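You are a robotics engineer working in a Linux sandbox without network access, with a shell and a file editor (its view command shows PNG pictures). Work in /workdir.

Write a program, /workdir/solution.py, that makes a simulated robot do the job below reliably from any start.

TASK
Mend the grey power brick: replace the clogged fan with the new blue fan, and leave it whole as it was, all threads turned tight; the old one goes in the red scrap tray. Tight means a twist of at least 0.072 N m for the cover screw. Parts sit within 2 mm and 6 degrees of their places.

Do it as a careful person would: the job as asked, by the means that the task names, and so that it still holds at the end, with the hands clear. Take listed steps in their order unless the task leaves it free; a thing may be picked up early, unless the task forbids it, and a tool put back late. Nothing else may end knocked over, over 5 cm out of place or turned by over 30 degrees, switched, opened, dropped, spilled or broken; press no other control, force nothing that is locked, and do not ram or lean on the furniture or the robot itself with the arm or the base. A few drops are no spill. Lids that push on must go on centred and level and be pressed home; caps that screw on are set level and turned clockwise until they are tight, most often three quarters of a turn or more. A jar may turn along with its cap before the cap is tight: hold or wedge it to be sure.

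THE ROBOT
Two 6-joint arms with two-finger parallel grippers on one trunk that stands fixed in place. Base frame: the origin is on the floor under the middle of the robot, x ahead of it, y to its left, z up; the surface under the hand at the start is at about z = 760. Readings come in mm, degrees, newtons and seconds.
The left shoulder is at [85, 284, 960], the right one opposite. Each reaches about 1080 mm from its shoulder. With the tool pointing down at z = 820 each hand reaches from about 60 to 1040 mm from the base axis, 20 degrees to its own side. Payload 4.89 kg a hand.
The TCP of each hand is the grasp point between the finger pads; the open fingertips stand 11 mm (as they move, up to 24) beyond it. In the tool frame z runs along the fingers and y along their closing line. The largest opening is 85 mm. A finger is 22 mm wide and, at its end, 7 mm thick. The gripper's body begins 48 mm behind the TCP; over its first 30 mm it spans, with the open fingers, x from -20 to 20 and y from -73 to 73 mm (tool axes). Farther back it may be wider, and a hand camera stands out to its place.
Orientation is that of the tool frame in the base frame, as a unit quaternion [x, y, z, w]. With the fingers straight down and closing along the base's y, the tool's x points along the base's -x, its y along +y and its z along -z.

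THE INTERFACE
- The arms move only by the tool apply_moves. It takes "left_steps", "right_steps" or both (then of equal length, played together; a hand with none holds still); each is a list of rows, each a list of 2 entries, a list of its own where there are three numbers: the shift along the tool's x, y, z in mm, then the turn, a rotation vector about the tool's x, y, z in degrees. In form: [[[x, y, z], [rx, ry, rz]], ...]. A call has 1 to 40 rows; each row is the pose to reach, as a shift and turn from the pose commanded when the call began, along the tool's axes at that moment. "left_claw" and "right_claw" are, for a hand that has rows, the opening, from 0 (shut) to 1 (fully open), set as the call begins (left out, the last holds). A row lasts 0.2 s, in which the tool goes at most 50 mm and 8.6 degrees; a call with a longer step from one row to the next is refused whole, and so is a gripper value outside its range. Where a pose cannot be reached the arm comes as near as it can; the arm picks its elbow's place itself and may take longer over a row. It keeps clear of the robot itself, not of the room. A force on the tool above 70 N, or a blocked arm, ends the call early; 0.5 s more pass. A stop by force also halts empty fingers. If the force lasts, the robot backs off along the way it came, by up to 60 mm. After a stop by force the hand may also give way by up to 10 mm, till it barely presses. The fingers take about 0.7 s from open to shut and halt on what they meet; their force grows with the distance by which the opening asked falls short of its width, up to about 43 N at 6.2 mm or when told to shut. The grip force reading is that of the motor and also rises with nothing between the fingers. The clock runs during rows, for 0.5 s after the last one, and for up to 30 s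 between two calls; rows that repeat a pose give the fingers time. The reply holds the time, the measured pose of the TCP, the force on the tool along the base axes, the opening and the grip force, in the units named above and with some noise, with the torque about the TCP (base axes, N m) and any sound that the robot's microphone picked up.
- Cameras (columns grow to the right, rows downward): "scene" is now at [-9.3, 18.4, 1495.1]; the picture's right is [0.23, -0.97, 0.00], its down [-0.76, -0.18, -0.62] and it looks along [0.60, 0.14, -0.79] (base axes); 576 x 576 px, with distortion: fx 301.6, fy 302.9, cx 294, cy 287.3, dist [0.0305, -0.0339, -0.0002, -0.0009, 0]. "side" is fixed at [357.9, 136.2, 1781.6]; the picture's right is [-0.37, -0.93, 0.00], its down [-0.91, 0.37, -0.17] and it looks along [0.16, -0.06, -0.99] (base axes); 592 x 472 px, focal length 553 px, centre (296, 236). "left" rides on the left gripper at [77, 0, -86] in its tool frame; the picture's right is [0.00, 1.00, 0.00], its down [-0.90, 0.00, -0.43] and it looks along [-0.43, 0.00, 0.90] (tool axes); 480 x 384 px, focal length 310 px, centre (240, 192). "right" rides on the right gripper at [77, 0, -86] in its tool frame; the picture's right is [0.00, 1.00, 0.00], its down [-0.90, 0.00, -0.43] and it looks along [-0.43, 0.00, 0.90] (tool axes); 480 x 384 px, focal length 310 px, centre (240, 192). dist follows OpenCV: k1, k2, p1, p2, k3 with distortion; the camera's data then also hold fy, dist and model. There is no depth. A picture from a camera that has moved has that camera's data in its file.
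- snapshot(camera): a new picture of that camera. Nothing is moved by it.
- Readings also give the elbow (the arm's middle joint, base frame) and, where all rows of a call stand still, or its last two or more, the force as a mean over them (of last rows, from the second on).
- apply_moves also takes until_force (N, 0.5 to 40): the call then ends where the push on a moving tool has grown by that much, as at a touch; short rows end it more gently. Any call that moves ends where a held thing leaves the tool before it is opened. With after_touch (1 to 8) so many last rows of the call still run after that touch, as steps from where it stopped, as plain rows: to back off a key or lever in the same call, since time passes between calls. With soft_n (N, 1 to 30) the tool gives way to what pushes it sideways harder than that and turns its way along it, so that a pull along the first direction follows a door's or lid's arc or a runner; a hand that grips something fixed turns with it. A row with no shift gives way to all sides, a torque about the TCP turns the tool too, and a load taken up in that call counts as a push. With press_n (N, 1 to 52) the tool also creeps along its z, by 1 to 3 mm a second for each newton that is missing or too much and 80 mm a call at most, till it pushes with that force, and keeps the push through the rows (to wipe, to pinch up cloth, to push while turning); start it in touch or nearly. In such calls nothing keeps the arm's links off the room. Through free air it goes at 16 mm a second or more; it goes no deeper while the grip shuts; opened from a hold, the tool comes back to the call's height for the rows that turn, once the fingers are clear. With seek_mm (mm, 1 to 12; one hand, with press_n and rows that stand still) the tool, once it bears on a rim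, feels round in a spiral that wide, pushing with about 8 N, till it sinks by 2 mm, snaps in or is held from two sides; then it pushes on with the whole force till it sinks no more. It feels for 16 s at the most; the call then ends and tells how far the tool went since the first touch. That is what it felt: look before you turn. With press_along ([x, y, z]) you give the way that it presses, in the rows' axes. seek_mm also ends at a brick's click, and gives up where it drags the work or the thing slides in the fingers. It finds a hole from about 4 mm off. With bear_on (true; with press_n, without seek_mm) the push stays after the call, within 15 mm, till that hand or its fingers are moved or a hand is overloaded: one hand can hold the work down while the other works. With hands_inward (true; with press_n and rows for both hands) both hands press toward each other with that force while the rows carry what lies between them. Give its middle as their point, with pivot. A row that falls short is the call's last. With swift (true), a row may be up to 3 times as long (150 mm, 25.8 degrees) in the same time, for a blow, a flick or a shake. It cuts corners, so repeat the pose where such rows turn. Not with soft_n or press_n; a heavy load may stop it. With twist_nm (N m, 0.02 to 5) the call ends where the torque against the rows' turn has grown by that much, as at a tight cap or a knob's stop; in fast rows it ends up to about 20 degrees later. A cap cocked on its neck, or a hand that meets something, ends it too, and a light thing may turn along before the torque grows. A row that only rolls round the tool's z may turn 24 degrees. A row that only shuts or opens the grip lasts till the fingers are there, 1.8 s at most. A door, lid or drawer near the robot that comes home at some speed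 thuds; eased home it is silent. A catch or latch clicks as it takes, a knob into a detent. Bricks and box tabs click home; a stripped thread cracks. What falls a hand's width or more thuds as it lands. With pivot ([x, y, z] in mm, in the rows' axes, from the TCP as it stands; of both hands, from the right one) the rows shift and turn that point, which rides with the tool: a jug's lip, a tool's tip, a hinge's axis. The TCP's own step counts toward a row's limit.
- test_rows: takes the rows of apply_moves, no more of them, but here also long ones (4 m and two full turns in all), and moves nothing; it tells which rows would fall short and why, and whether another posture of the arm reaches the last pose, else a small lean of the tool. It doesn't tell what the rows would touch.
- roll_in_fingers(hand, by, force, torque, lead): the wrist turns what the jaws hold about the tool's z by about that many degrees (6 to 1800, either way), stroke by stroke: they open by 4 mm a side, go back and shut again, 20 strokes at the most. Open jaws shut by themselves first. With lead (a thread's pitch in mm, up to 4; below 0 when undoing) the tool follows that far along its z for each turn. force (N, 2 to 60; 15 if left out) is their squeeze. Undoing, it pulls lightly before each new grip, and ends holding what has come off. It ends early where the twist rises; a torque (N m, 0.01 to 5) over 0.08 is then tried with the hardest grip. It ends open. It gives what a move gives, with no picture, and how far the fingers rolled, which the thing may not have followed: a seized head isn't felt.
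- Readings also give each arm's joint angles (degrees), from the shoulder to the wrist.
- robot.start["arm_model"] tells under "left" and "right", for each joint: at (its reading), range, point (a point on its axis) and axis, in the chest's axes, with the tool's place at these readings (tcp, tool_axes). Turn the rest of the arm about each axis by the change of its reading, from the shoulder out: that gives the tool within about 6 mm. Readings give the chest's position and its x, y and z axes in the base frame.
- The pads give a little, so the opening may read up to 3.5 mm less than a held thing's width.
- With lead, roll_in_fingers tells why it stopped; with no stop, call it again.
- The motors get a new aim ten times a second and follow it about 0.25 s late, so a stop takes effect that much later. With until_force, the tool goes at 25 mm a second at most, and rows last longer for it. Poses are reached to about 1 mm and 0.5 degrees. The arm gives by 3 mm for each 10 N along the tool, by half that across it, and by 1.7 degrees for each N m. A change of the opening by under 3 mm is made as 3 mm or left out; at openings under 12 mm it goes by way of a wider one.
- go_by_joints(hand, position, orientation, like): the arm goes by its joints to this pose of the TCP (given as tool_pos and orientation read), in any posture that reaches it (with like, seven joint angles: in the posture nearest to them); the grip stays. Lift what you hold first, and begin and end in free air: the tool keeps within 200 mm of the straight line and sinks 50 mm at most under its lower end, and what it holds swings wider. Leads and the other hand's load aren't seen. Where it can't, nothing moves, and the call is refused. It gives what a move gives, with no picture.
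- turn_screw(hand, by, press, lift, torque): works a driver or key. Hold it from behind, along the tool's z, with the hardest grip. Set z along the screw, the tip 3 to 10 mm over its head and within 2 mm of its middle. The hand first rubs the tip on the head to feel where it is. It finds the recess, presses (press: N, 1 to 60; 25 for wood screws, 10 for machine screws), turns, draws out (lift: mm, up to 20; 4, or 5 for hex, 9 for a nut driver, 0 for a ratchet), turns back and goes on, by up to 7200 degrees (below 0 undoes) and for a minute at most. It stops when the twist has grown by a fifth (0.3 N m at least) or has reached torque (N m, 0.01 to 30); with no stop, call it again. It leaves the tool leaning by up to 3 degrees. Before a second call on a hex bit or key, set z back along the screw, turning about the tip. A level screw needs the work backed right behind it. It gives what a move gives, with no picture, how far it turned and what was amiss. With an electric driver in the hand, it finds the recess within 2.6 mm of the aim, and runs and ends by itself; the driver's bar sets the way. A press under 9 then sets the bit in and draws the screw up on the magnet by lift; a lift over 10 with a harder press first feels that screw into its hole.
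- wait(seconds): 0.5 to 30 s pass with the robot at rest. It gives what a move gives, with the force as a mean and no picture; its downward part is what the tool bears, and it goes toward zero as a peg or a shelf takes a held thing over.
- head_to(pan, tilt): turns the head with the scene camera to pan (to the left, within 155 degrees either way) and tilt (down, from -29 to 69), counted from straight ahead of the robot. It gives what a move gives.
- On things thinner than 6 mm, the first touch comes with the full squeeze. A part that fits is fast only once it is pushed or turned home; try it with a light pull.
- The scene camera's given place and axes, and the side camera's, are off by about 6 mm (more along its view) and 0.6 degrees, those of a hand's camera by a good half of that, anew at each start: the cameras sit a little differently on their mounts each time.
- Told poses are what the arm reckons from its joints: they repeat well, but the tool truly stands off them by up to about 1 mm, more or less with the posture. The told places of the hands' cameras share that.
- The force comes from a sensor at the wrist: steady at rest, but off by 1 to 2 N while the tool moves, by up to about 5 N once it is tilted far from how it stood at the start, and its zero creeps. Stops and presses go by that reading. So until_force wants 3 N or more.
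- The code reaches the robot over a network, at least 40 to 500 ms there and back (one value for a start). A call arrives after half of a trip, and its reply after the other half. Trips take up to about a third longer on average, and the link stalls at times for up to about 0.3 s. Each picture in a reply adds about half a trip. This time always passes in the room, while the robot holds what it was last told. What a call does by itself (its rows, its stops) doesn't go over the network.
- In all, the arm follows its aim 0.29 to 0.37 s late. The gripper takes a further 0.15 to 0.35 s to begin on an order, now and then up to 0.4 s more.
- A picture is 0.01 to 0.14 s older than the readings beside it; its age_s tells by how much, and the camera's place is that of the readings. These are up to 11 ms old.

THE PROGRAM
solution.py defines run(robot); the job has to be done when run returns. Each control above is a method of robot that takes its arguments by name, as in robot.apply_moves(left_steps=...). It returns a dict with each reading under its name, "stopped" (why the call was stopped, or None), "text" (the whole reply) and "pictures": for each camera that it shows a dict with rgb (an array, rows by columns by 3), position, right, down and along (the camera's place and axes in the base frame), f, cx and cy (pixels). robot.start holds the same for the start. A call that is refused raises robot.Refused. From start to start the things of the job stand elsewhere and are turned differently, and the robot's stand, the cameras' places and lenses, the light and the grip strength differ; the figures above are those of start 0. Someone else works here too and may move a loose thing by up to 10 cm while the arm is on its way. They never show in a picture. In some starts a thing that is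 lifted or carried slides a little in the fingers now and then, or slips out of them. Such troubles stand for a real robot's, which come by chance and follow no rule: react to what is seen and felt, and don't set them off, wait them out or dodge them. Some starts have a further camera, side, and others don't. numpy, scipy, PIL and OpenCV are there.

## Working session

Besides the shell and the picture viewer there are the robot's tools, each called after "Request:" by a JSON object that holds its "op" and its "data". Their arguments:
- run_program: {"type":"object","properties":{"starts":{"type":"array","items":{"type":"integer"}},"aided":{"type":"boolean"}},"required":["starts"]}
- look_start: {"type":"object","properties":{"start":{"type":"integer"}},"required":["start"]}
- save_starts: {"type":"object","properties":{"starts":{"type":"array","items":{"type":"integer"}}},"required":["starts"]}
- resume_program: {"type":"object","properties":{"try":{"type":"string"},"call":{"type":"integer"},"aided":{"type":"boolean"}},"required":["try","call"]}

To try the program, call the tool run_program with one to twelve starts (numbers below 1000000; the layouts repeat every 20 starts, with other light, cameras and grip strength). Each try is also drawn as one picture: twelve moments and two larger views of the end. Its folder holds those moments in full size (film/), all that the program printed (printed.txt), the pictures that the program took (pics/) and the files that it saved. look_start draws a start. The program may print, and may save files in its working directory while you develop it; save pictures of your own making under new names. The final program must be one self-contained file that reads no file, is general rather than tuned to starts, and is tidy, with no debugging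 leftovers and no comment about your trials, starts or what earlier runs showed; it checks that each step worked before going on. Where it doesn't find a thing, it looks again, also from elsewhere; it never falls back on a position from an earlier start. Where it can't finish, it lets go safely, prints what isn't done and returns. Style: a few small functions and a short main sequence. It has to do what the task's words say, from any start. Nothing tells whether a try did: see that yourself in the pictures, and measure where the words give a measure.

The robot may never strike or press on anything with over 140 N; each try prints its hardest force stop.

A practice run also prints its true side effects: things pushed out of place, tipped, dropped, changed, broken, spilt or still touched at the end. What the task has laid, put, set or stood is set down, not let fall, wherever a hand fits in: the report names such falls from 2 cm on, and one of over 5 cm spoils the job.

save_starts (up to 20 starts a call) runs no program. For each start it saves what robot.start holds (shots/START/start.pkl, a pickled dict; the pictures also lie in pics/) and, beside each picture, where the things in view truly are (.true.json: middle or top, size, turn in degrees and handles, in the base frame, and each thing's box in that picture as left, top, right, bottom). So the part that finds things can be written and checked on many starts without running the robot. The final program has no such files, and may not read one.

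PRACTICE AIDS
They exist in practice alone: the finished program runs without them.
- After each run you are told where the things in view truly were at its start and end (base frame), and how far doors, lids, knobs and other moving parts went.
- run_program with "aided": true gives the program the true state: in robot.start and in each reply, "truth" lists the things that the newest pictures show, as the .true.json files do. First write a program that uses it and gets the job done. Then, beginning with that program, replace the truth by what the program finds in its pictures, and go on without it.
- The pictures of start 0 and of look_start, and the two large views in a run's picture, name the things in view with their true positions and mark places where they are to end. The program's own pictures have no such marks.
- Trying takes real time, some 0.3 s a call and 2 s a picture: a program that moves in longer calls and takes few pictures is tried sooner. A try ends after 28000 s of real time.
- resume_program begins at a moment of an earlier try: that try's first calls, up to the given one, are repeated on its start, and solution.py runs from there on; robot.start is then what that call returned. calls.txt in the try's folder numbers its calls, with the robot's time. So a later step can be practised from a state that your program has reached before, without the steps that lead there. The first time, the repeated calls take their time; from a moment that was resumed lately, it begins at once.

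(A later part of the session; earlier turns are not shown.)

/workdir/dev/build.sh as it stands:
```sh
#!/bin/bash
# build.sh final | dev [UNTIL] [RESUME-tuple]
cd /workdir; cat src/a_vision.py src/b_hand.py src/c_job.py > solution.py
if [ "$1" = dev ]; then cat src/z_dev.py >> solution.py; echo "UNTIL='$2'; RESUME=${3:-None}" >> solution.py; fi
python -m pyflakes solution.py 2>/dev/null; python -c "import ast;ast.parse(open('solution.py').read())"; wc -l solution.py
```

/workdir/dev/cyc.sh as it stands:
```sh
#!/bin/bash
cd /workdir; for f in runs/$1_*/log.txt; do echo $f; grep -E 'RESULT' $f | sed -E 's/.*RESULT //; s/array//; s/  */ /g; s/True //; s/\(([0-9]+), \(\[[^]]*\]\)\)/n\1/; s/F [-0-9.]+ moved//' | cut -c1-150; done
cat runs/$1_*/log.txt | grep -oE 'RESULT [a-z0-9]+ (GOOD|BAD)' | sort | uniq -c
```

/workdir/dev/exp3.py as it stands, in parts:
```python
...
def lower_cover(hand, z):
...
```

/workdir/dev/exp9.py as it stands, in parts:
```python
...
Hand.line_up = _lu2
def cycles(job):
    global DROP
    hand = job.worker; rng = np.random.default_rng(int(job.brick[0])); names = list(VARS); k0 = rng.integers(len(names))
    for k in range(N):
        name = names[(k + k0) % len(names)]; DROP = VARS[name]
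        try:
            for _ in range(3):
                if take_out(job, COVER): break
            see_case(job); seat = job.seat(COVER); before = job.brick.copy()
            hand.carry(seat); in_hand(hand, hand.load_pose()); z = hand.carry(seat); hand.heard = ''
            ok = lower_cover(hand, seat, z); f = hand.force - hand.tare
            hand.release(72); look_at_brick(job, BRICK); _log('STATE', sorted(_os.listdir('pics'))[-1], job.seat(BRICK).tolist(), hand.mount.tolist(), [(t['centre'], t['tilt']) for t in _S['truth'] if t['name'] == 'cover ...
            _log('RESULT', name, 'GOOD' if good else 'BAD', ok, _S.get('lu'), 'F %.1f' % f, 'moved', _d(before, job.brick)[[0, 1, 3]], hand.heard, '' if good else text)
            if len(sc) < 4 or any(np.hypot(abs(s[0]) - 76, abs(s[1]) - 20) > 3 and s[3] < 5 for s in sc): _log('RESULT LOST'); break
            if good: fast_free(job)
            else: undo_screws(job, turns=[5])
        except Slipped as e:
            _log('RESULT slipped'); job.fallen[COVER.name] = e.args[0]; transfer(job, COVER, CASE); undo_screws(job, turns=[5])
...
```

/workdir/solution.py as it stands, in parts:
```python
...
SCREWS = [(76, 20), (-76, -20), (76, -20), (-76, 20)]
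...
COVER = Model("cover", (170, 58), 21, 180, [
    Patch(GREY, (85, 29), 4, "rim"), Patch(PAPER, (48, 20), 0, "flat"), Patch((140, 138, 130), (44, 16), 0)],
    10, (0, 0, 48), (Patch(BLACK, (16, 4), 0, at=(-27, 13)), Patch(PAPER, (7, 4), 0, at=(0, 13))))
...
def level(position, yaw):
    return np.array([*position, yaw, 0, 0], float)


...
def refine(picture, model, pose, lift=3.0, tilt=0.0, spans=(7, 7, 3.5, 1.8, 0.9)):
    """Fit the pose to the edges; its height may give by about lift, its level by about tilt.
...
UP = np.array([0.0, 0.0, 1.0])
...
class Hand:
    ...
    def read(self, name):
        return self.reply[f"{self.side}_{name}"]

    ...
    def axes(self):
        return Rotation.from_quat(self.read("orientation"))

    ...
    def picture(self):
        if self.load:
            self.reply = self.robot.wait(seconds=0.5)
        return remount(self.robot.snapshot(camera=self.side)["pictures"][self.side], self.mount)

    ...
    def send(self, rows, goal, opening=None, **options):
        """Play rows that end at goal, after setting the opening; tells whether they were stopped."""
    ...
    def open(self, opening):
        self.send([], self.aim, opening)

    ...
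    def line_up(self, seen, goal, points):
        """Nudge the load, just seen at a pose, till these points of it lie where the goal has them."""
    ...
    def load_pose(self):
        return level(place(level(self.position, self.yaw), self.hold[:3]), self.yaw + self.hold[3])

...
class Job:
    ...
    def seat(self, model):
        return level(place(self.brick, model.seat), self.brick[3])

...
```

```bash
cd /workdir && for s in 0 3; do n=$(grep -n "RESULT.*BAD" runs/058_start$s/log.txt | head -1 | cut -d: -f1); sed -n "$((n-26)),$((n))p" runs/058_start$s/log.txt | grep -E "mv|RESULT" | sed -E "s/ +/ /g" | cut -c1-200; echo; done
```

```text
 384.2 #197 mv l 1 [757.4, 214.5, 823.2] j7 49.6 F [-0.1, 0.1, -0.9] Tz 0.02 op 58.1 gf 42.0 
 385.2 #198 mv l 1 [759.0, 214.5, 823.3] j7 49.7 F [0.1, 0.0, -0.4] Tz 0.01 op 58.1 gf 42.0 
 386.1 #199 mv l 1 [759.1, 213.4, 823.1] j7 49.8 F [-0.4, 0.0, -0.2] Tz 0.02 op 58.1 gf 42.5 
 387.0 #200 mv l 1 [757.7, 214.3, 823.2] j7 49.6 F [-0.1, 0.1, -0.4] Tz -0.01 op 58.1 gf 42.8 
 388.0 #201 mv l 1 [759.1, 213.7, 823.4] j7 49.5 F [-0.2, 0.1, -0.6] Tz 0.02 op 58.1 gf 42.4 
 388.9 #202 mv l 1 [758.8, 214.5, 822.9] j7 49.7 F [0.1, 0.0, -0.2] Tz 0.02 op 58.1 gf 42.5 
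 389.8 #203 mv l 1 [758.8, 213.6, 823.7] j7 49.6 F [0.0, 0.1, -0.2] Tz 0.02 op 58.1 gf 42.0 
 390.8 #204 mv l 1 [757.6, 214.5, 823.5] j7 49.6 F [0.1, -0.1, -0.4] Tz 0.02 op 58.1 gf 41.6 
 391.8 #205 mv l 1 [758.4, 214.1, 822.9] j7 50.1 F [0.1, -0.1, -0.2] Tz 0.01 op 58.1 gf 43.0 
 392.7 #206 mv l 1 [758.5, 214.0, 823.0] j7 49.5 F [-0.4, 0.1, -0.6] Tz 0.01 op 58.1 gf 42.2 
 393.7 #207 mv l 1 [758.6, 213.9, 823.3] j7 49.6 F [-0.5, -0.1, -0.7] Tz 0.01 op 58.1 gf 42.0 
 396.4 #208 mv l 11 {'until_force': 4} [759.2, 213.9, 816.7] j7 49.6 F [0.1, 0.0, -0.4] Tz 0.03 op 58.1 gf 42.7 stopped in row 10 (left hand): the force on the tool changed by as much as was asked; th
 398.3 #209 mv l 4 {'left_claw': 0.847} [759.2, 213.7, 872.5] j7 49.7 F [-0.1, 0.2, -0.5] Tz 0.0 op 72.0 gf 0.0 
 400.6 #210 mv l 6 {'swift': 1, 'left_claw': 1.0} [787.8, 183.0, 872.6] j7 -38.2 F [0.1, 0.2, 0.4] Tz 0.0 op 84.7 gf 0.0 
 400.6 #211 RESULT w BAD True (14, array([-0.4, -0. ])) F -0.9 moved [-1.9 2.5 0.7] c z40 t3 (-75 -22 42 t0) (-75 18 42 t0) (75 -21 44 t10) (77 18 42 t0)

 353.5 #144 mv l 9 {'swift': 1} [712.1, 135.9, 855.1] j7 87.1 F [0.7, -0.2, -0.8] Tz 0.02 op 58.0 gf 43.5 
 356.8 #147 mv l 1 [711.0, 136.9, 854.9] j7 87.0 F [0.8, 0.3, -1.0] Tz 0.01 op 58.0 gf 42.9 
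 359.1 #148 mv l 6 {'until_force': 8} [710.9, 136.9, 829.1] j7 86.9 F [0.0, -0.1, 0.0] Tz 0.02 op 58.0 gf 43.9 
 361.3 #149 mv l 6 {'until_force': 4} [711.2, 137.0, 823.2] j7 86.8 F [0.2, -0.3, 0.1] Tz 0.02 op 58.0 gf 43.9 
 364.6 #152 mv l 1 [712.1, 136.1, 822.8] j7 86.9 F [-0.1, 0.1, -1.2] Tz 0.02 op 58.0 gf 43.6 
 366.0 #153 mv l 1 [712.2, 136.2, 822.9] j7 86.9 F [0.2, 0.0, -0.5] Tz 0.02 op 58.0 gf 43.9 
 367.3 #154 mv l 1 [712.2, 136.9, 823.7] j7 86.9 F [0.0, 0.0, -0.7] Tz 0.0 op 58.0 gf 43.5 
 368.5 #155 mv l 1 [712.1, 136.8, 823.6] j7 86.9 F [0.6, -0.2, -0.5] Tz 0.0 op 58.0 gf 43.9 
 369.8 #156 mv l 1 [712.1, 136.7, 823.0] j7 86.9 F [0.1, 0.0, -0.7] Tz 0.0 op 58.0 gf 43.5 
 372.0 #157 mv l 6 [711.8, 136.6, 817.9] j7 86.8 F [0.6, 0.6, 1.5] Tz 0.01 op 58.0 gf 43.1 
 374.3 #158 mv l 4 {'left_claw': 0.847} [711.3, 136.3, 872.0] j7 87.0 F [0.0, 0.0, -0.4] Tz 0.01 op 72.0 gf 0.0 
 376.9 #159 mv l 6 {'swift': 1, 'left_claw': 1.0} [753.2, 124.5, 872.3] j7 -2.5 F [0.1, 0.3, -0.4] Tz 0.01 op 84.8 gf 0.0 
 376.9 #160 RESULT s1 BAD True (5, array([-0.2, -0.6])) F 1.9 moved [-0.4 -0.5 -0.1] c z37 t0 (-80 -14 38 t2) (-76 19 42 t0) (76 -19 42 t0) (76 20 42 t0)
```

```bash
cd /workdir && python - <<'E'
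s=open('dev/exp9.py').read()
s=s.replace("def cycles(job):\n    global DROP","""def lower_cover(hand, seat, z):
    pose = refine(hand.picture(), COVER, hand.load_pose(), tilt=3, spans=(3.5, 1.8, 0.9))[1]
    hand.line_up(pose, level(seat[:3] + 15 * UP, seat[3]), [(*corner, -15) for corner in SCREWS])
    if DROP: hand.send([[hand.axes.inv().apply(-d * UP), (0, 0, 0)] for d in DROP], hand.position - DROP[-1] * UP)
    return True
def cycles(job):
    global DROP""")
open('dev/exp10.py','w').write(s)
E
dev/build.sh dev; echo "EXP='/workdir/dev/exp10.py'; N=6; VARS={'f15':[15],'f19':[19,15],'f24':[24,15]}" >> solution.py
```

```text
1239 solution.py
```

Request:
{"op": "run_program", "data": {"starts": [0,1,3,5,7,9,15,8], "aided": true}}

```text
start 0: the program ran to its end; ended at 636 s after 343 calls; force stops 0; side effects: none; picture: runs/062_start0/film.png
truly, at the start (base frame, mm): grey power brick middle [759.0, 216.0, 777.0], turned -137.0 degrees; new blue fan middle [681.0, 106.0, 765.0], turned 23.0 degrees; brick cover middle [759.0, 216.0, 797.0], turned -137.0 degrees; cover screw middle [801.0, 282.0, 799.0], turned -137.0 degrees; cover screw middle [828.0, 253.0, 799.0], turned -137.0 degrees; cover screw middle [690.0, 178.0, 799.0], turned -137.0 degrees; cover screw middle [718.0, 149.0, 799.0], turned -137.0 degrees; scrap top [387.0, -52.0, 764.0], turned -138.0 degrees; laptop power button middle [726.0, -90.0, 769.0], slid to -0.0 (shut 0.0, open 2.0); red scrap tray middle [387.0, -52.0, 771.0], turned -138.0 degrees; cleaning cloth middle [553.0, -272.0, 761.0], its own corners [[540.0, -159.0, 761.0], [442.0, -281.0, 761.0], [563.0, -382.0, 761.0], [661.0, -259.0, 761.0]], 100% lying open; cross screwdriver middle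 [563.0, 175.0, 775.0], turned -149.0 degrees; laptop lid middle [878.0, -166.0, 881.0], turned to 108.1 degrees (shut 0.0, open 125.0); pen middle [647.0, -364.0, 765.0], turned -127.0 degrees; stapler arm middle [749.0, -383.0, 801.0], turned to -0.0 degrees (shut 0.0, open 9.0); laptop middle [885.0, -21.0, 768.0], turned 177.0 degrees
truly, at the end (base frame, mm): grey power brick middle [756.0, 215.0, 777.0], turned -137.0 degrees; new blue fan middle [681.0, 106.0, 765.0], turned 23.0 degrees; brick cover middle [756.0, 215.0, 797.0], turned -137.0 degrees; cover screw middle [797.0, 281.0, 802.0], turned 116.0 degrees; cover screw middle [825.0, 252.0, 802.0], turned 118.0 degrees; cover screw middle [687.0, 177.0, 802.0], turned 76.0 degrees; cover screw middle [714.0, 148.0, 802.0], turned -124.0 degrees; scrap top [387.0, -52.0, 764.0], turned -138.0 degrees; parts dish middle [902.0, 173.0, 770.0], turned -135.0 degrees; cross screwdriver middle [563.0, 175.0, 775.0], turned -149.0 degrees; laptop middle [885.0, -21.0, 768.0], turned 177.0 degrees; kitchen scale tare button middle [438.0, -756.0, 719.0], slid to -0.0 (shut 0.0, open 2.0); laptop lid middle [878.0, -166.0, 881.0], turned to 108.1 degrees (shut 0.0, open 125.0)
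truly, parts that move: laptop power button slides from 0 (shut) to 2 (open) mm: -0 at the start, -0 to -0 on the way, -0 at the end; laptop lid turns from 0 (shut) to 125 (open) degrees: 108.1 at the start, 108.1 to 108.1 on the way, 108.1 at the end; stapler arm turns from 0 (shut) to 9 (open) degrees: -0 at the start, -0 to -0 on the way, -0 at the end; kitchen scale tare button slides from 0 (shut) to 2 (open) mm: -0 at the start, -0 to -0 on the way, -0 at the end; blower rotor turns from 0 (shut) to 360 (open) degrees: -0 at the start, -0 to -0 on the way, -0 at the end
FAILED in cycles 625.6 Refused('row 1 steps farther than a row can; nothing moved')

start 1: the program ran to its end; ended at 454 s after 257 calls; force stops 0; side effects: none; picture: runs/062_start1/film.png
truly, at the start (base frame, mm): grey power brick middle [602.0, -94.0, 777.0], turned -134.0 degrees; new blue fan middle [758.0, 174.0, 765.0], turned -151.0 degrees; brick cover middle [602.0, -94.0, 797.0], turned -134.0 degrees; cover screw middle [535.0, -136.0, 799.0], turned -134.0 degrees; cover screw middle [564.0, -163.0, 799.0], turned -134.0 degrees; scrap top [452.0, -90.0, 764.0], turned -112.0 degrees; cross screwdriver middle [574.0, 78.0, 775.0], turned -133.0 degrees; cleaning cloth middle [623.0, -343.0, 761.0], its own corners [[611.0, -229.0, 761.0], [513.0, -352.0, 761.0], [634.0, -452.0, 761.0], [732.0, -330.0, 761.0]], 100% lying open; pen middle [718.0, -435.0, 765.0], turned -127.0 degrees; red scrap tray middle [452.0, -90.0, 771.0], turned -112.0 degrees; stapler arm middle [820.0, -454.0, 801.0], turned to -0.0 degrees (shut 0.0, open 9.0); stapler middle [820.0, -452.0, 776.0], turned -123.0 degrees; parts dish middle [972.0, 103.0, 770.0], turned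 -135.0 degrees
truly, at the end (base frame, mm): grey power brick middle [599.0, -99.0, 777.0], turned -133.0 degrees; new blue fan middle [758.0, 174.0, 765.0], turned -151.0 degrees; brick cover middle [599.0, -99.0, 798.0], turned -133.0 degrees; cover screw middle [636.0, -30.0, 802.0], turned 139.0 degrees; cover screw middle [666.0, -57.0, 802.0], turned 91.0 degrees; cover screw middle [533.0, -141.0, 802.0], turned 50.0 degrees; cover screw middle [567.0, -169.0, 803.0], turned 34.0 degrees; scrap top [452.0, -90.0, 764.0], turned -112.0 degrees; laptop power button middle [796.0, -161.0, 769.0], slid to -0.0 (shut 0.0, open 2.0); red scrap tray middle [452.0, -90.0, 771.0], turned -112.0 degrees; cross screwdriver middle [574.0, 78.0, 775.0], turned -133.0 degrees; cleaning cloth middle [623.0, -343.0, 761.0], its own corners [[611.0, -229.0, 761.0], [513.0, -352.0, 761.0], [634.0, -452.0, 761.0], [732.0, -330.0, 761.0]], 100% lying open; laptop lid middle [948.0, -237.0, 881.0], turned to 108.1 degrees (shut 0.0, open 125.0); pen middle [718.0, -435.0, 765.0], turned -127.0 degrees; laptop middle [956.0, -92.0, 768.0], turned 177.0 degrees
truly, parts that move: stapler arm turns from 0 (shut) to 9 (open) degrees: -0 at the start, -0 to -0 on the way, -0 at the end; laptop lid turns from 0 (shut) to 125 (open) degrees: 108.1 at the start, 108.1 to 108.1 on the way, 108.1 at the end; laptop power button slides from 0 (shut) to 2 (open) mm: -0 at the start, -0 to -0 on the way, -0 at the end
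done 451.1 real 861

start 3: the program ran to its end; ended at 383 s after 161 calls; force stops 0; side effects: none; picture: runs/062_start3/film.png
truly, at the start (base frame, mm): grey power brick middle [711.0, 136.0, 777.0], turned -106.0 degrees; new blue fan middle [575.0, -18.0, 765.0], turned -77.0 degrees; brick cover middle [711.0, 136.0, 797.0], turned -106.0 degrees; cover screw middle [714.0, 214.0, 799.0], turned -106.0 degrees; cover screw middle [752.0, 203.0, 799.0], turned -106.0 degrees; cover screw middle [671.0, 69.0, 799.0], turned -106.0 degrees; cover screw middle [709.0, 57.0, 799.0], turned -106.0 degrees; scrap top [406.0, -106.0, 764.0], turned 129.0 degrees; red scrap tray middle [406.0, -106.0, 771.0], turned 129.0 degrees; laptop power button middle [725.0, -161.0, 769.0], slid to -0.0 (shut 0.0, open 2.0); cleaning cloth middle [552.0, -343.0, 761.0], its own corners [[540.0, -229.0, 761.0], [442.0, -352.0, 761.0], [563.0, -453.0, 761.0], [661.0, -330.0, 761.0]], 100% lying open; laptop lid middle [878.0, -237.0, 881.0], turned to 108.1 degrees (shut 0.0, open 125.0); cross screwdriver middle [518.0, 129.0, 775.0], turned -135.0 degrees; pen middle [647.0, -435.0, 765.0], turned -127.0 degrees
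truly, at the end (base frame, mm): grey power brick middle [713.0, 136.0, 777.0], turned -106.0 degrees; new blue fan middle [575.0, -18.0, 765.0], turned -77.0 degrees; brick cover middle [713.0, 136.0, 797.0], turned -106.0 degrees; cover screw middle [714.0, 215.0, 802.0], turned 165.0 degrees; cover screw middle [753.0, 204.0, 802.0], turned 148.0 degrees; cover screw middle [673.0, 68.0, 802.0], turned -139.0 degrees; cover screw middle [703.0, 57.0, 804.0], turned 133.0 degrees; scrap top [406.0, -106.0, 764.0], turned 129.0 degrees; parts dish middle [902.0, 103.0, 770.0], turned -135.0 degrees; cross screwdriver middle [518.0, 129.0, 775.0], turned -135.0 degrees; laptop middle [885.0, -92.0, 768.0], turned 177.0 degrees; laptop lid middle [878.0, -237.0, 881.0], turned to 108.1 degrees (shut 0.0, open 125.0)
truly, parts that move: laptop power button slides from 0 (shut) to 2 (open) mm: -0 at the start, -0 to -0 on the way, -0 at the end; laptop lid turns from 0 (shut) to 125 (open) degrees: 108.1 at the start, 108.1 to 108.1 on the way, 108.1 at the end
done 378.7 real 704

start 5: the program ran to its end; ended at 894 s after 504 calls; force stops 0; side effects: none; picture: runs/062_start5/film.png
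truly, at the start (base frame, mm): grey power brick middle [689.0, 75.0, 777.0], turned -146.0 degrees; new blue fan middle [450.0, 20.0, 765.0], turned -134.0 degrees; brick cover middle [689.0, 75.0, 797.0], turned -146.0 degrees; cover screw middle [741.0, 134.0, 799.0], turned -146.0 degrees; cover screw middle [763.0, 101.0, 799.0], turned -146.0 degrees; cover screw middle [615.0, 49.0, 799.0], turned -146.0 degrees; cover screw middle [637.0, 16.0, 799.0], turned -146.0 degrees; scrap top [395.0, -113.0, 764.0], turned -110.0 degrees; cross screwdriver middle [576.0, 91.0, 775.0], turned -138.0 degrees; red scrap tray middle [395.0, -113.0, 771.0], turned -110.0 degrees; cleaning cloth middle [552.0, -343.0, 761.0], its own corners [[540.0, -229.0, 761.0], [442.0, -352.0, 761.0], [563.0, -453.0, 761.0], [661.0, -330.0, 761.0]], 100% lying open; laptop lid middle [878.0, -237.0, 881.0], turned to 108.1 degrees (shut 0.0, open 125.0); pen middle [647.0, -435.0, 765.0], turned -127.0 degrees
truly, at the end (base frame, mm): grey power brick middle [686.0, 72.0, 777.0], turned -146.0 degrees; new blue fan middle [450.0, 20.0, 765.0], turned -134.0 degrees; brick cover middle [686.0, 72.0, 799.0], turned -146.0 degrees; cover screw middle [737.0, 133.0, 803.0], turned -42.0 degrees; cover screw middle [760.0, 99.0, 802.0], turned -106.0 degrees; cover screw middle [612.0, 46.0, 802.0], turned 126.0 degrees; cover screw middle [640.0, 11.0, 805.0], turned -69.0 degrees; scrap top [395.0, -113.0, 764.0], turned -110.0 degrees; cross screwdriver middle [576.0, 91.0, 775.0], turned -138.0 degrees; laptop power button middle [725.0, -161.0, 769.0], slid to -0.0 (shut 0.0, open 2.0); parts dish middle [902.0, 103.0, 770.0], turned -135.0 degrees; laptop middle [885.0,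 -92.0, 768.0], turned 177.0 degrees; laptop lid middle [878.0, -237.0, 881.0], turned to 108.1 degrees (shut 0.0, open 125.0); kitchen scale tare button middle [438.0, -827.0, 719.0], slid to -0.0 (shut 0.0, open 2.0); red scrap tray middle [395.0, -113.0, 771.0], turned -110.0 degrees
truly, parts that move: laptop lid turns from 0 (shut) to 125 (open) degrees: 108.1 at the start, 108.1 to 108.1 on the way, 108.1 at the end; kitchen scale tare button slides from 0 (shut) to 2 (open) mm: -0 at the start, -0 to -0 on the way, -0 at the end; laptop power button slides from 0 (shut) to 2 (open) mm: -0 at the start, -0 to -0 on the way, -0 at the end; stapler arm turns from 0 (shut) to 9 (open) degrees: -0 at the start, -0 to -0 on the way, -0 at the end; blower rotor turns from 0 (shut) to 360 (open) degrees: -0 at the start, -0 to -0 on the way, -0 at the end
done 890.6 real 1649

start 7: the program ran to its end; ended at 777 s after 410 calls; force stops 0; side effects: none; picture: runs/062_start7/film.png
truly, at the start (base frame, mm): grey power brick middle [705.0, 126.0, 777.0], turned -130.0 degrees; new blue fan middle [582.0, -4.0, 765.0], turned -5.0 degrees; brick cover middle [705.0, 126.0, 797.0], turned -130.0 degrees; cover screw middle [739.0, 197.0, 799.0], turned -130.0 degrees; cover screw middle [770.0, 171.0, 799.0], turned -130.0 degrees; cover screw middle [641.0, 81.0, 799.0], turned -130.0 degrees; cover screw middle [672.0, 55.0, 799.0], turned -130.0 degrees; scrap top [349.0, -82.0, 764.0], turned -137.0 degrees; cross screwdriver middle [577.0, 140.0, 775.0], turned -145.0 degrees; cleaning cloth middle [552.0, -343.0, 761.0], its own corners [[540.0, -229.0, 761.0], [442.0, -352.0, 761.0], [563.0, -453.0, 761.0], [661.0, -330.0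, 761.0]], 100% lying open; red scrap tray middle [349.0, -82.0, 771.0], turned -137.0 degrees; laptop lid middle [878.0, -237.0, 881.0], turned to 108.1 degrees (shut 0.0, open 125.0); pen middle [647.0, -435.0, 765.0], turned -127.0 degrees
truly, at the end (base frame, mm): grey power brick middle [709.0, 125.0, 777.0], turned -130.0 degrees; new blue fan middle [582.0, -4.0, 765.0], turned -5.0 degrees; brick cover middle [709.0, 125.0, 797.0], turned -130.0 degrees; cover screw middle [742.0, 196.0, 802.0], turned 88.0 degrees; cover screw middle [773.0, 170.0, 802.0], turned -44.0 degrees; cover screw middle [645.0, 79.0, 802.0], turned 54.0 degrees; cover screw middle [676.0, 54.0, 802.0], turned 54.0 degrees; scrap top [349.0, -82.0, 764.0], turned -137.0 degrees; parts dish middle [902.0, 103.0, 770.0], turned -135.0 degrees; cross screwdriver middle [577.0, 140.0, 775.0], turned -145.0 degrees; laptop middle [885.0, -92.0, 768.0], turned 177.0 degrees; kitchen scale tare button middle [438.0, -827.0, 719.0], slid to -0.0 (shut 0.0, open 2.0); base cover middle [1147.0, 170.0, 800.0], turned -139.0 degrees
truly, parts that move: laptop lid turns from 0 (shut) to 125 (open) degrees: 108.1 at the start, 108.1 to 108.1 on the way, 108.1 at the end; kitchen scale tare button slides from 0 (shut) to 2 (open) mm: -0 at the start, -0 to -0 on the way, -0 at the end; laptop power button slides from 0 (shut) to 2 (open) mm: -0 at the start, -0 to -0 on the way, -0 at the end; blower rotor turns from 0 (shut) to 360 (open) degrees: -0 at the start, -0 to -0 on the way, -0 at the end
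done 773.6 real 1311

start 9: the program ran to its end; ended at 602 s after 310 calls; force stops 0; side effects: none; picture: runs/062_start9/film.png
truly, at the start (base frame, mm): grey power brick middle [634.0, 10.0, 777.0], turned -141.0 degrees; new blue fan middle [456.0, -27.0, 765.0], turned -103.0 degrees; brick cover middle [634.0, 10.0, 797.0], turned -141.0 degrees; cover screw middle [681.0, 73.0, 799.0], turned -141.0 degrees; cover screw middle [706.0, 42.0, 799.0], turned -141.0 degrees; scrap top [404.0, -150.0, 764.0], turned -101.0 degrees; cleaning cloth middle [553.0, -343.0, 761.0], its own corners [[540.0, -229.0, 761.0], [442.0, -352.0, 761.0], [563.0, -452.0, 761.0], [661.0, -330.0, 761.0]], 100% lying open; laptop lid middle [878.0, -237.0, 881.0], turned to 108.1 degrees (shut 0.0, open 125.0); pen middle [647.0, -435.0, 765.0], turned -127.0 degrees; stapler arm middle [749.0, -454.0, 801.0], turned to -0.0 degrees (shut 0.0, open 9.0); laptop power button middle [726.0, -161.0, 769.0], slid to -0.0 (shut 0.0, open 2.0); stapler middle [750.0, -452.0, 776.0], turned -123.0 degrees; red scrap tray middle [404.0, -150.0, 771.0], turned -101.0 degrees; cross screwdriver middle [593.0, 139.0, 775.0], turned -104.0 degrees; laptop middle [885.0, -92.0, 768.0], turned 177.0 degrees
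truly, at the end (base frame, mm): grey power brick middle [631.0, 6.0, 777.0], turned -141.0 degrees; new blue fan middle [456.0, -27.0, 765.0], turned -103.0 degrees; brick cover middle [631.0, 6.0, 797.0], turned -141.0 degrees; cover screw middle [677.0, 70.0, 802.0], turned 77.0 degrees; cover screw middle [702.0, 39.0, 802.0], turned 69.0 degrees; cover screw middle [561.0, -34.0, 804.0], turned 16.0 degrees; cover screw middle [585.0, -57.0, 802.0], turned 171.0 degrees; scrap top [404.0, -150.0, 764.0], turned -101.0 degrees; laptop power button middle [726.0, -161.0, 769.0], slid to -0.0 (shut 0.0, open 2.0); cross screwdriver middle [593.0, 139.0, 775.0], turned -104.0 degrees; laptop lid middle [878.0, -237.0, 881.0], turned to 108.1 degrees (shut 0.0, open 125.0); laptop middle [885.0, -92.0, 768.0], turned 177.0 degrees; parts dish middle [902.0, 103.0, 770.0], turned -135.0 degrees; red scrap tray middle [404.0, -150.0, 771.0], turned -101.0 degrees; cleaning cloth middle [553.0, -343.0, 761.0], its own corners [[540.0, -229.0, 761.0], [442.0, -352.0, 761.0], [563.0, -452.0, 761.0], [661.0, -330.0, 761.0]], 100% lying open; kitchen scale tare button middle [438.0, -827.0, 719.0], slid to -0.0 (shut 0.0, open 2.0)
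truly, parts that move: laptop lid turns from 0 (shut) to 125 (open) degrees: 108.1 at the start, 108.1 to 108.1 on the way, 108.1 at the end; stapler arm turns from 0 (shut) to 9 (open) degrees: -0 at the start, -0 to -0 on the way, -0 at the end; laptop power button slides from 0 (shut) to 2 (open) mm: -0 at the start, -0 to -0 on the way, -0 at the end; kitchen scale tare button slides from 0 (shut) to 2 (open) mm: -0 at the start, -0 to -0 on the way, -0 at the end
done 598.3 real 1080

start 15: the program ran to its end; ended at 684 s after 416 calls; force stops 0; side effects: none; picture: runs/062_start15/film.png
truly, at the start (base frame, mm): grey power brick middle [624.0, 100.0, 777.0], turned -140.0 degrees; new blue fan middle [454.0, 133.0, 765.0], turned -141.0 degrees; brick cover middle [624.0, 100.0, 797.0], turned -140.0 degrees; cover screw middle [669.0, 164.0, 799.0], turned -140.0 degrees; cover screw middle [695.0, 134.0, 799.0], turned -140.0 degrees; cover screw middle [553.0, 67.0, 799.0], turned -140.0 degrees; cover screw middle [578.0, 36.0, 799.0], turned -140.0 degrees; scrap top [379.0, 28.0, 764.0], turned -143.0 degrees; cleaning cloth middle [588.0, -237.0, 761.0], its own corners [[576.0, -123.0, 761.0], [477.0, -246.0, 761.0], [598.0, -346.0, 761.0], [697.0, -224.0, 761.0]], 100% lying open; laptop power button middle [761.0, -55.0, 769.0], slid to -0.0 (shut 0.0, open 2.0); cross screwdriver middle [607.0, 219.0, 775.0], turned -148.0 degrees; laptop lid middle [913.0, -131.0, 881.0], turned to 108.1 degrees (shut 0.0, open 125.0); pen middle [682.0, -329.0, 765.0], turned -127.0 degrees; stapler arm middle [784.0, -348.0, 801.0], turned to -0.0 degrees (shut 0.0, open 9.0); stapler middle [785.0, -346.0, 776.0], turned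 -123.0 degrees; red scrap tray middle [379.0, 28.0, 771.0], turned -143.0 degrees
truly, at the end (base frame, mm): grey power brick middle [621.0, 99.0, 777.0], turned -140.0 degrees; new blue fan middle [454.0, 133.0, 765.0], turned -141.0 degrees; brick cover middle [621.0, 99.0, 799.0], turned -139.0 degrees; cover screw middle [662.0, 167.0, 803.0], turned -63.0 degrees; cover screw middle [692.0, 134.0, 802.0], turned 39.0 degrees; cover screw middle [550.0, 65.0, 802.0], turned 107.0 degrees; cover screw middle [576.0, 35.0, 802.0], turned 139.0 degrees; scrap top [379.0, 28.0, 764.0], turned -143.0 degrees; cross screwdriver middle [607.0, 219.0, 775.0], turned -148.0 degrees; laptop power button middle [761.0, -55.0, 769.0], slid to -0.0 (shut 0.0, open 2.0); laptop lid middle [913.0, -131.0, 881.0], turned to 108.1 degrees (shut 0.0, open 125.0); red scrap tray middle [379.0, 28.0, 771.0], turned -143.0 degrees; laptop middle [920.0, 14.0, 768.0], turned 177.0 degrees; kitchen scale tare button middle [473.0, -720.0, 719.0], slid to -0.0 (shut 0.0, open 2.0); cleaning cloth middle [588.0, -237.0, 761.0], its own corners [[576.0, -123.0, 761.0], [477.0, -246.0, 761.0], [598.0, -346.0, 761.0], [697.0, -224.0, 761.0]], 100% lying open; parts dish middle [937.0, 209.0, 770.0], turned -135.0 degrees
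truly, parts that move: laptop power button slides from 0 (shut) to 2 (open) mm: -0 at the start, -0 to -0 on the way, -0 at the end; laptop lid turns from 0 (shut) to 125 (open) degrees: 108.1 at the start, 108.1 to 108.1 on the way, 108.1 at the end; stapler arm turns from 0 (shut) to 9 (open) degrees: -0 at the start, -0 to -0 on the way, -0 at the end; kitchen scale tare button slides from 0 (shut) to 2 (open) mm: -0 at the start, -0 to -0 on the way, -0 at the end
done 680.6 real 1241

start 8: the program ran to its end; ended at 1100 s after 609 calls; force stops 0; side effects: none; picture: runs/062_start8/film.png
truly, at the start (base frame, mm): grey power brick middle [697.0, 204.0, 777.0], turned -155.0 degrees; new blue fan middle [558.0, 110.0, 765.0], turned -110.0 degrees; brick cover middle [697.0, 204.0, 797.0], turned -155.0 degrees; cover screw middle [757.0, 254.0, 799.0], turned -155.0 degrees; cover screw middle [774.0, 218.0, 799.0], turned -155.0 degrees; cover screw middle [620.0, 189.0, 799.0], turned -155.0 degrees; cover screw middle [637.0, 153.0, 799.0], turned -155.0 degrees; scrap top [459.0, 33.0, 764.0], turned -36.0 degrees; red scrap tray middle [459.0, 33.0, 771.0], turned -36.0 degrees; cross screwdriver middle [548.0, 196.0, 775.0], turned -132.0 degrees; cleaning cloth middle [588.0, -237.0, 761.0], its own corners [[576.0, -123.0, 761.0], [477.0, -246.0, 761.0], [598.0, -347.0, 761.0], [697.0, -224.0, 761.0]], 100% lying open
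truly, at the end (base frame, mm): grey power brick middle [693.0, 210.0, 777.0], turned -157.0 degrees; new blue fan middle [558.0, 110.0, 765.0], turned -110.0 degrees; brick cover middle [693.0, 210.0, 797.0], turned -157.0 degrees; cover screw middle [755.0, 258.0, 802.0], turned 93.0 degrees; cover screw middle [807.0, 237.0, 763.0], turned -163.0 degrees; cover screw middle [615.0, 198.0, 802.0], turned 99.0 degrees; cover screw middle [631.0, 162.0, 802.0], turned -47.0 degrees; scrap top [459.0, 33.0, 764.0], turned -36.0 degrees; parts dish middle [937.0, 209.0, 770.0], turned -135.0 degrees; cross screwdriver middle [548.0, 196.0, 775.0], turned -132.0 degrees; laptop middle [920.0, 14.0, 768.0], turned 177.0 degrees; laptop lid middle [913.0, -131.0, 881.0], turned to 108.1 degrees (shut 0.0, open 125.0); kitchen scale tare button middle [473.0, -721.0, 719.0], slid to -0.0 (shut 0.0, open 2.0)
truly, parts that move: kitchen scale tare button slides from 0 (shut) to 2 (open) mm: -0 at the start, -0 to -0 on the way, -0 at the end; laptop lid turns from 0 (shut) to 125 (open) degrees: 108.1 at the start, 108.1 to 108.1 on the way, 108.1 at the end; laptop power button slides from 0 (shut) to 2 (open) mm: -0 at the start, -0 to -0 on the way, -0 at the end
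FAILED in cycles 1096.4 Trouble('a screw does not come undone')
```

```bash
cd /workdir; dev/cyc.sh 062
```

```text
runs/062_start0/log.txt
f24 GOOD n4  [-0.6 0.1 0. ] 
f15 GOOD n16  [0.1 3.6 0.2] 
f19 GOOD n10  [-1.4 4. 0.1] 
runs/062_start1/log.txt
f15 BAD n13  [ 1.4 -0.2 -0.3] c z37 t0 (-77 -20 41 t0) (-77 19 41 t0) (75 -21 41 t0) (75 19 41 t0)
f19 BAD n5  [ 0.2 -0.4 0.1] c z38 t1 (-76 -20 41 t0) (-77 20 41 t0) (75 -20 41 t0) (72 24 42 t0)
LOST
runs/062_start15/log.txt
f19 GOOD n3  [ 0.4 -0.3 0.1] 
f24 GOOD n9  [-0.2 0.2 0. ] 
f15 GOOD n4  [-0.7 1.2 -0.5] 
f19 GOOD n4  [ 0.4 -0.4 0.1] 
f24 BAD n11  [ 0.5 0.3 -0.4] c z39 t2 (-77 -21 42 t0) (-77 20 42 t0) (77 -18 43 t7) (75 21 42 t0)
f15 BAD n12  [-0.1 -0. 0. ] c z39 t1 (-75 -25 43 t4) (-77 20 42 t0) (76 -20 42 t0) (76 20 42 t0)
LOST
runs/062_start3/log.txt
f15 BAD n6  [ 0.6 0.1 -0.2] c z37 t0 (-76 -21 42 t0) (-76 20 42 t0) (76 -20 42 t0) (78 13 44 t2)
LOST
runs/062_start5/log.txt
f15 BAD n16  [ 0.2 -1.1 0.3] c z39 t3 (-77 -21 42 t0) (-77 18 42 t0) (76 -21 42 t0) (75 20 42 t0)
f19 BAD n11  [-1.4 -0.5 -0.3] c z39 t3 (-77 -21 42 t0) (-77 18 42 t0) (75 -19 44 t7) (75 20 42 t0)
f24 GOOD n4  [ 0.6 0. -0.8] 
f15 BAD n8  [ 0.8 -1.2 0.1] c z39 t3 (-77 -21 42 t0) (-77 19 42 t0) (75 -20 42 t0) (75 20 42 t0)
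f19 BAD n8  [-0.3 -1.4 0.2] c z40 t0 (-76 -20 42 t0) (-76 20 42 t0) (77 -19 43 t7) (77 18 43 t8)
f24 BAD n8  [-0.8 -0.3 -1. ] c z39 t2 (-77 -23 43 t7) (-77 18 42 t0) (76 -20 42 t0) (72 24 45 t2)
LOST
runs/062_start7/log.txt
f19 GOOD n5  [-0.2 -0.1 -0.2] 
f24 GOOD n16  [-1.4 0.1 -0.8] 
f15 GOOD n13  [ 0.3 0.4 -0.4] 
f19 GOOD n4  [-0.1 0.5 0.3] 
f24 GOOD n5  [-0. 0.2 0.3] 
f15 GOOD n9  [-0.1 1. 0.2] 
runs/062_start8/log.txt
f15 BAD n4  [-0.3 -1.1 -0. ] c z37 t0 (-76 -20 43 t0) (-76 20 43 t0) (76 -19 43 t0) (76 21 43 t0)
f19 BAD n4  [ 0.2 0.3 -0.2] c z37 t0 (-77 -20 43 t0) (-76 20 43 t0) (76 -20 43 t0) (75 20 43 t0)
f24 BAD n5  [ 0.1 -0.1 0.2] c z37 t0 (-76 -20 43 t0) (-77 20 43 t0) (75 -20 43 t0) (76 20 43 t0)
f15 BAD n5  [ 0.4 -0.4 -0.3] c z37 t0 (-77 -20 43 t0) (-116 21 4 t83) (75 -19 43 t0) (75 20 43 t0)
runs/062_start9/log.txt
f19 GOOD n14  [ 1.4 0.4 -0.3] 
f24 GOOD n4  [ 0.5 -0.4 -0.2] 
f15 GOOD n11  [ 0.6 -0.2 0.4] 
f19 BAD n14  [-0.1 -0.2 -0.3] c z37 t0 (-76 -20 42 t0) (-75 20 42 t0) (79 -14 44 t1) (76 20 42 t0)
LOST
      7 RESULT f15 BAD
      5 RESULT f15 GOOD
      5 RESULT f19 BAD
      6 RESULT f19 GOOD
      3 RESULT f24 BAD
      6 RESULT f24 GOOD
```

```bash
cd /workdir && tail -42 runs/062_start0/log.txt | sed -E "s/ +/ /g" | cut -c1-190
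```

```text
 618.1 #330 mv l 4 {'left_claw': 0.847} [756.7, 212.6, 883.4] j7 49.2 F [0.3, 0.1, -0.9] Tz -0.01 op 72.0 gf 0.1 
 618.1 #330 take_out (cover) -> None
 619.5 #331 mv l 3 [756.9, 212.5, 855.2] j7 49.2 F [0.3, 0.3, -0.1] Tz 0.01 op 72.0 gf 0.1 
 621.2 #332 mv l 5 {'swift': 1} [786.3, 182.2, 855.1] j7 -38.9 F [0.1, 0.6, -0.1] Tz 0.01 op 72.0 gf 0.1 
 621.2 #333 pic left 380_left.png
 621.2 #333 refine (open case [757.26 212.83 789.72 223.3 0. 0. ]) {'lift': 0.3} -> (0.16 [753.87 217.4 804.86 223.51 -0. -0. ])
 623.3 #334 mv l 5 {'swift': 1} [753.8, 217.8, 855.3] j7 49.6 F [0.6, -0.1, -0.1] Tz -0.01 op 72.0 gf 0.0 
 623.3 #334 carry (left [753.87 217.4 808.02 223.51 0. 0. ]) -> 817.30
 623.3 #335 pic left 382_left.png
 623.3 #335 refine (cover [754.26 217.83 846.02 223.87 0. 0. ]) {'tilt': 3, 'spans': (3.5, 1.8, 0.9)} -> (0.15 [757.38 215.89 848.28 223.05 -2.58 -30.76])
 624.5 #336 mv l 1 [754.0, 215.5, 855.0] j7 50.1 F [0.5, 0.3, -0.8] Tz 0.0 op 72.0 gf 0.2 
 624.5 #336 carry (left [753.87 217.4 808.02 223.51 0. 0. ]) -> 813.47
 625.6 #338 pic left 385_left.png
 625.6 #338 refine (cover [753.41 217.51 849.64 223.45 0. 0. ]) {'tilt': 3, 'spans': (3.5, 1.8, 0.9)} -> (0.15 [753. 214.68 856.87 220.1 9.91 -9.51])
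 625.6 #338 Traceback (most recent call last):
 File "solution.py", line 1234, in run
 step(job)
 ~~~~^^^^^
 File "<string>", line 35, in cycles
 File "<string>", line 22, in lower_cover
 File "<string>", line 18, in _lu2
 File "solution.py", line 544, in line_up
 self.send([self.axes.inv().apply(step)], self.position + step[0])
 ~~~~~~~~~^^^^^^^^^^^^^^^^^^^^^^^^^^^^^^^^^^^^^^^^^^^^^^^^^^^^^^^^
 File "solution.py", line 455, in send
 self.reply = self.robot.apply_moves(**options)
 ~~~~~~~~~~~~~~~~~~~~~~^^^^^^^^^^^
 File "solution.py", line 1164, in call
 r = getattr(s.r, name)(**kw); _S['n'] += 1
 ~~~~~~~~~~~~^^
Refused: row 1 steps farther than a row can; nothing moved

 629.4 #339 mv l 13 {'until_force': 8} [754.3, 215.6, 792.5] j7 50.1 F [0.1, 0.3, 0.0] Tz 0.02 op 72.0 gf 0.2 
 632.3 #340 mv l 11 {'until_force': 4} [754.2, 215.2, 782.8] j7 50.1 F [0.4, 0.5, 0.4] Tz 0.03 op 72.0 gf 0.1 
 632.3 #340 feel_down (left 786.47) -> -3.67
 634.1 #341 mv l 3 {'left_claw': 1.0} [754.3, 215.4, 823.2] j7 50.0 F [0.4, 0.2, -0.7] Tz 0.0 op 84.7 gf 0.0 
 635.6 #342 mv l 4 {'swift': 1} [754.6, 215.3, 1049.9] j7 50.1 F [0.0, 0.3, -0.8] Tz 0.01 op 84.7 gf 0.1 
 635.6 #342 ===== end wer brick [756.0, 215.0, 777.0] -137.0 0 | blue fan [681.0, 106.0, 765.0] 23.0 0 | ick cover [756.0, 215.0, 797.0] -137.0 0 | ver screw [797.0, 281.0, 802.0] 116.0 0 | 
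```

```bash
cd /workdir && dev/build.sh dev
```

```text
1239 solution.py
```

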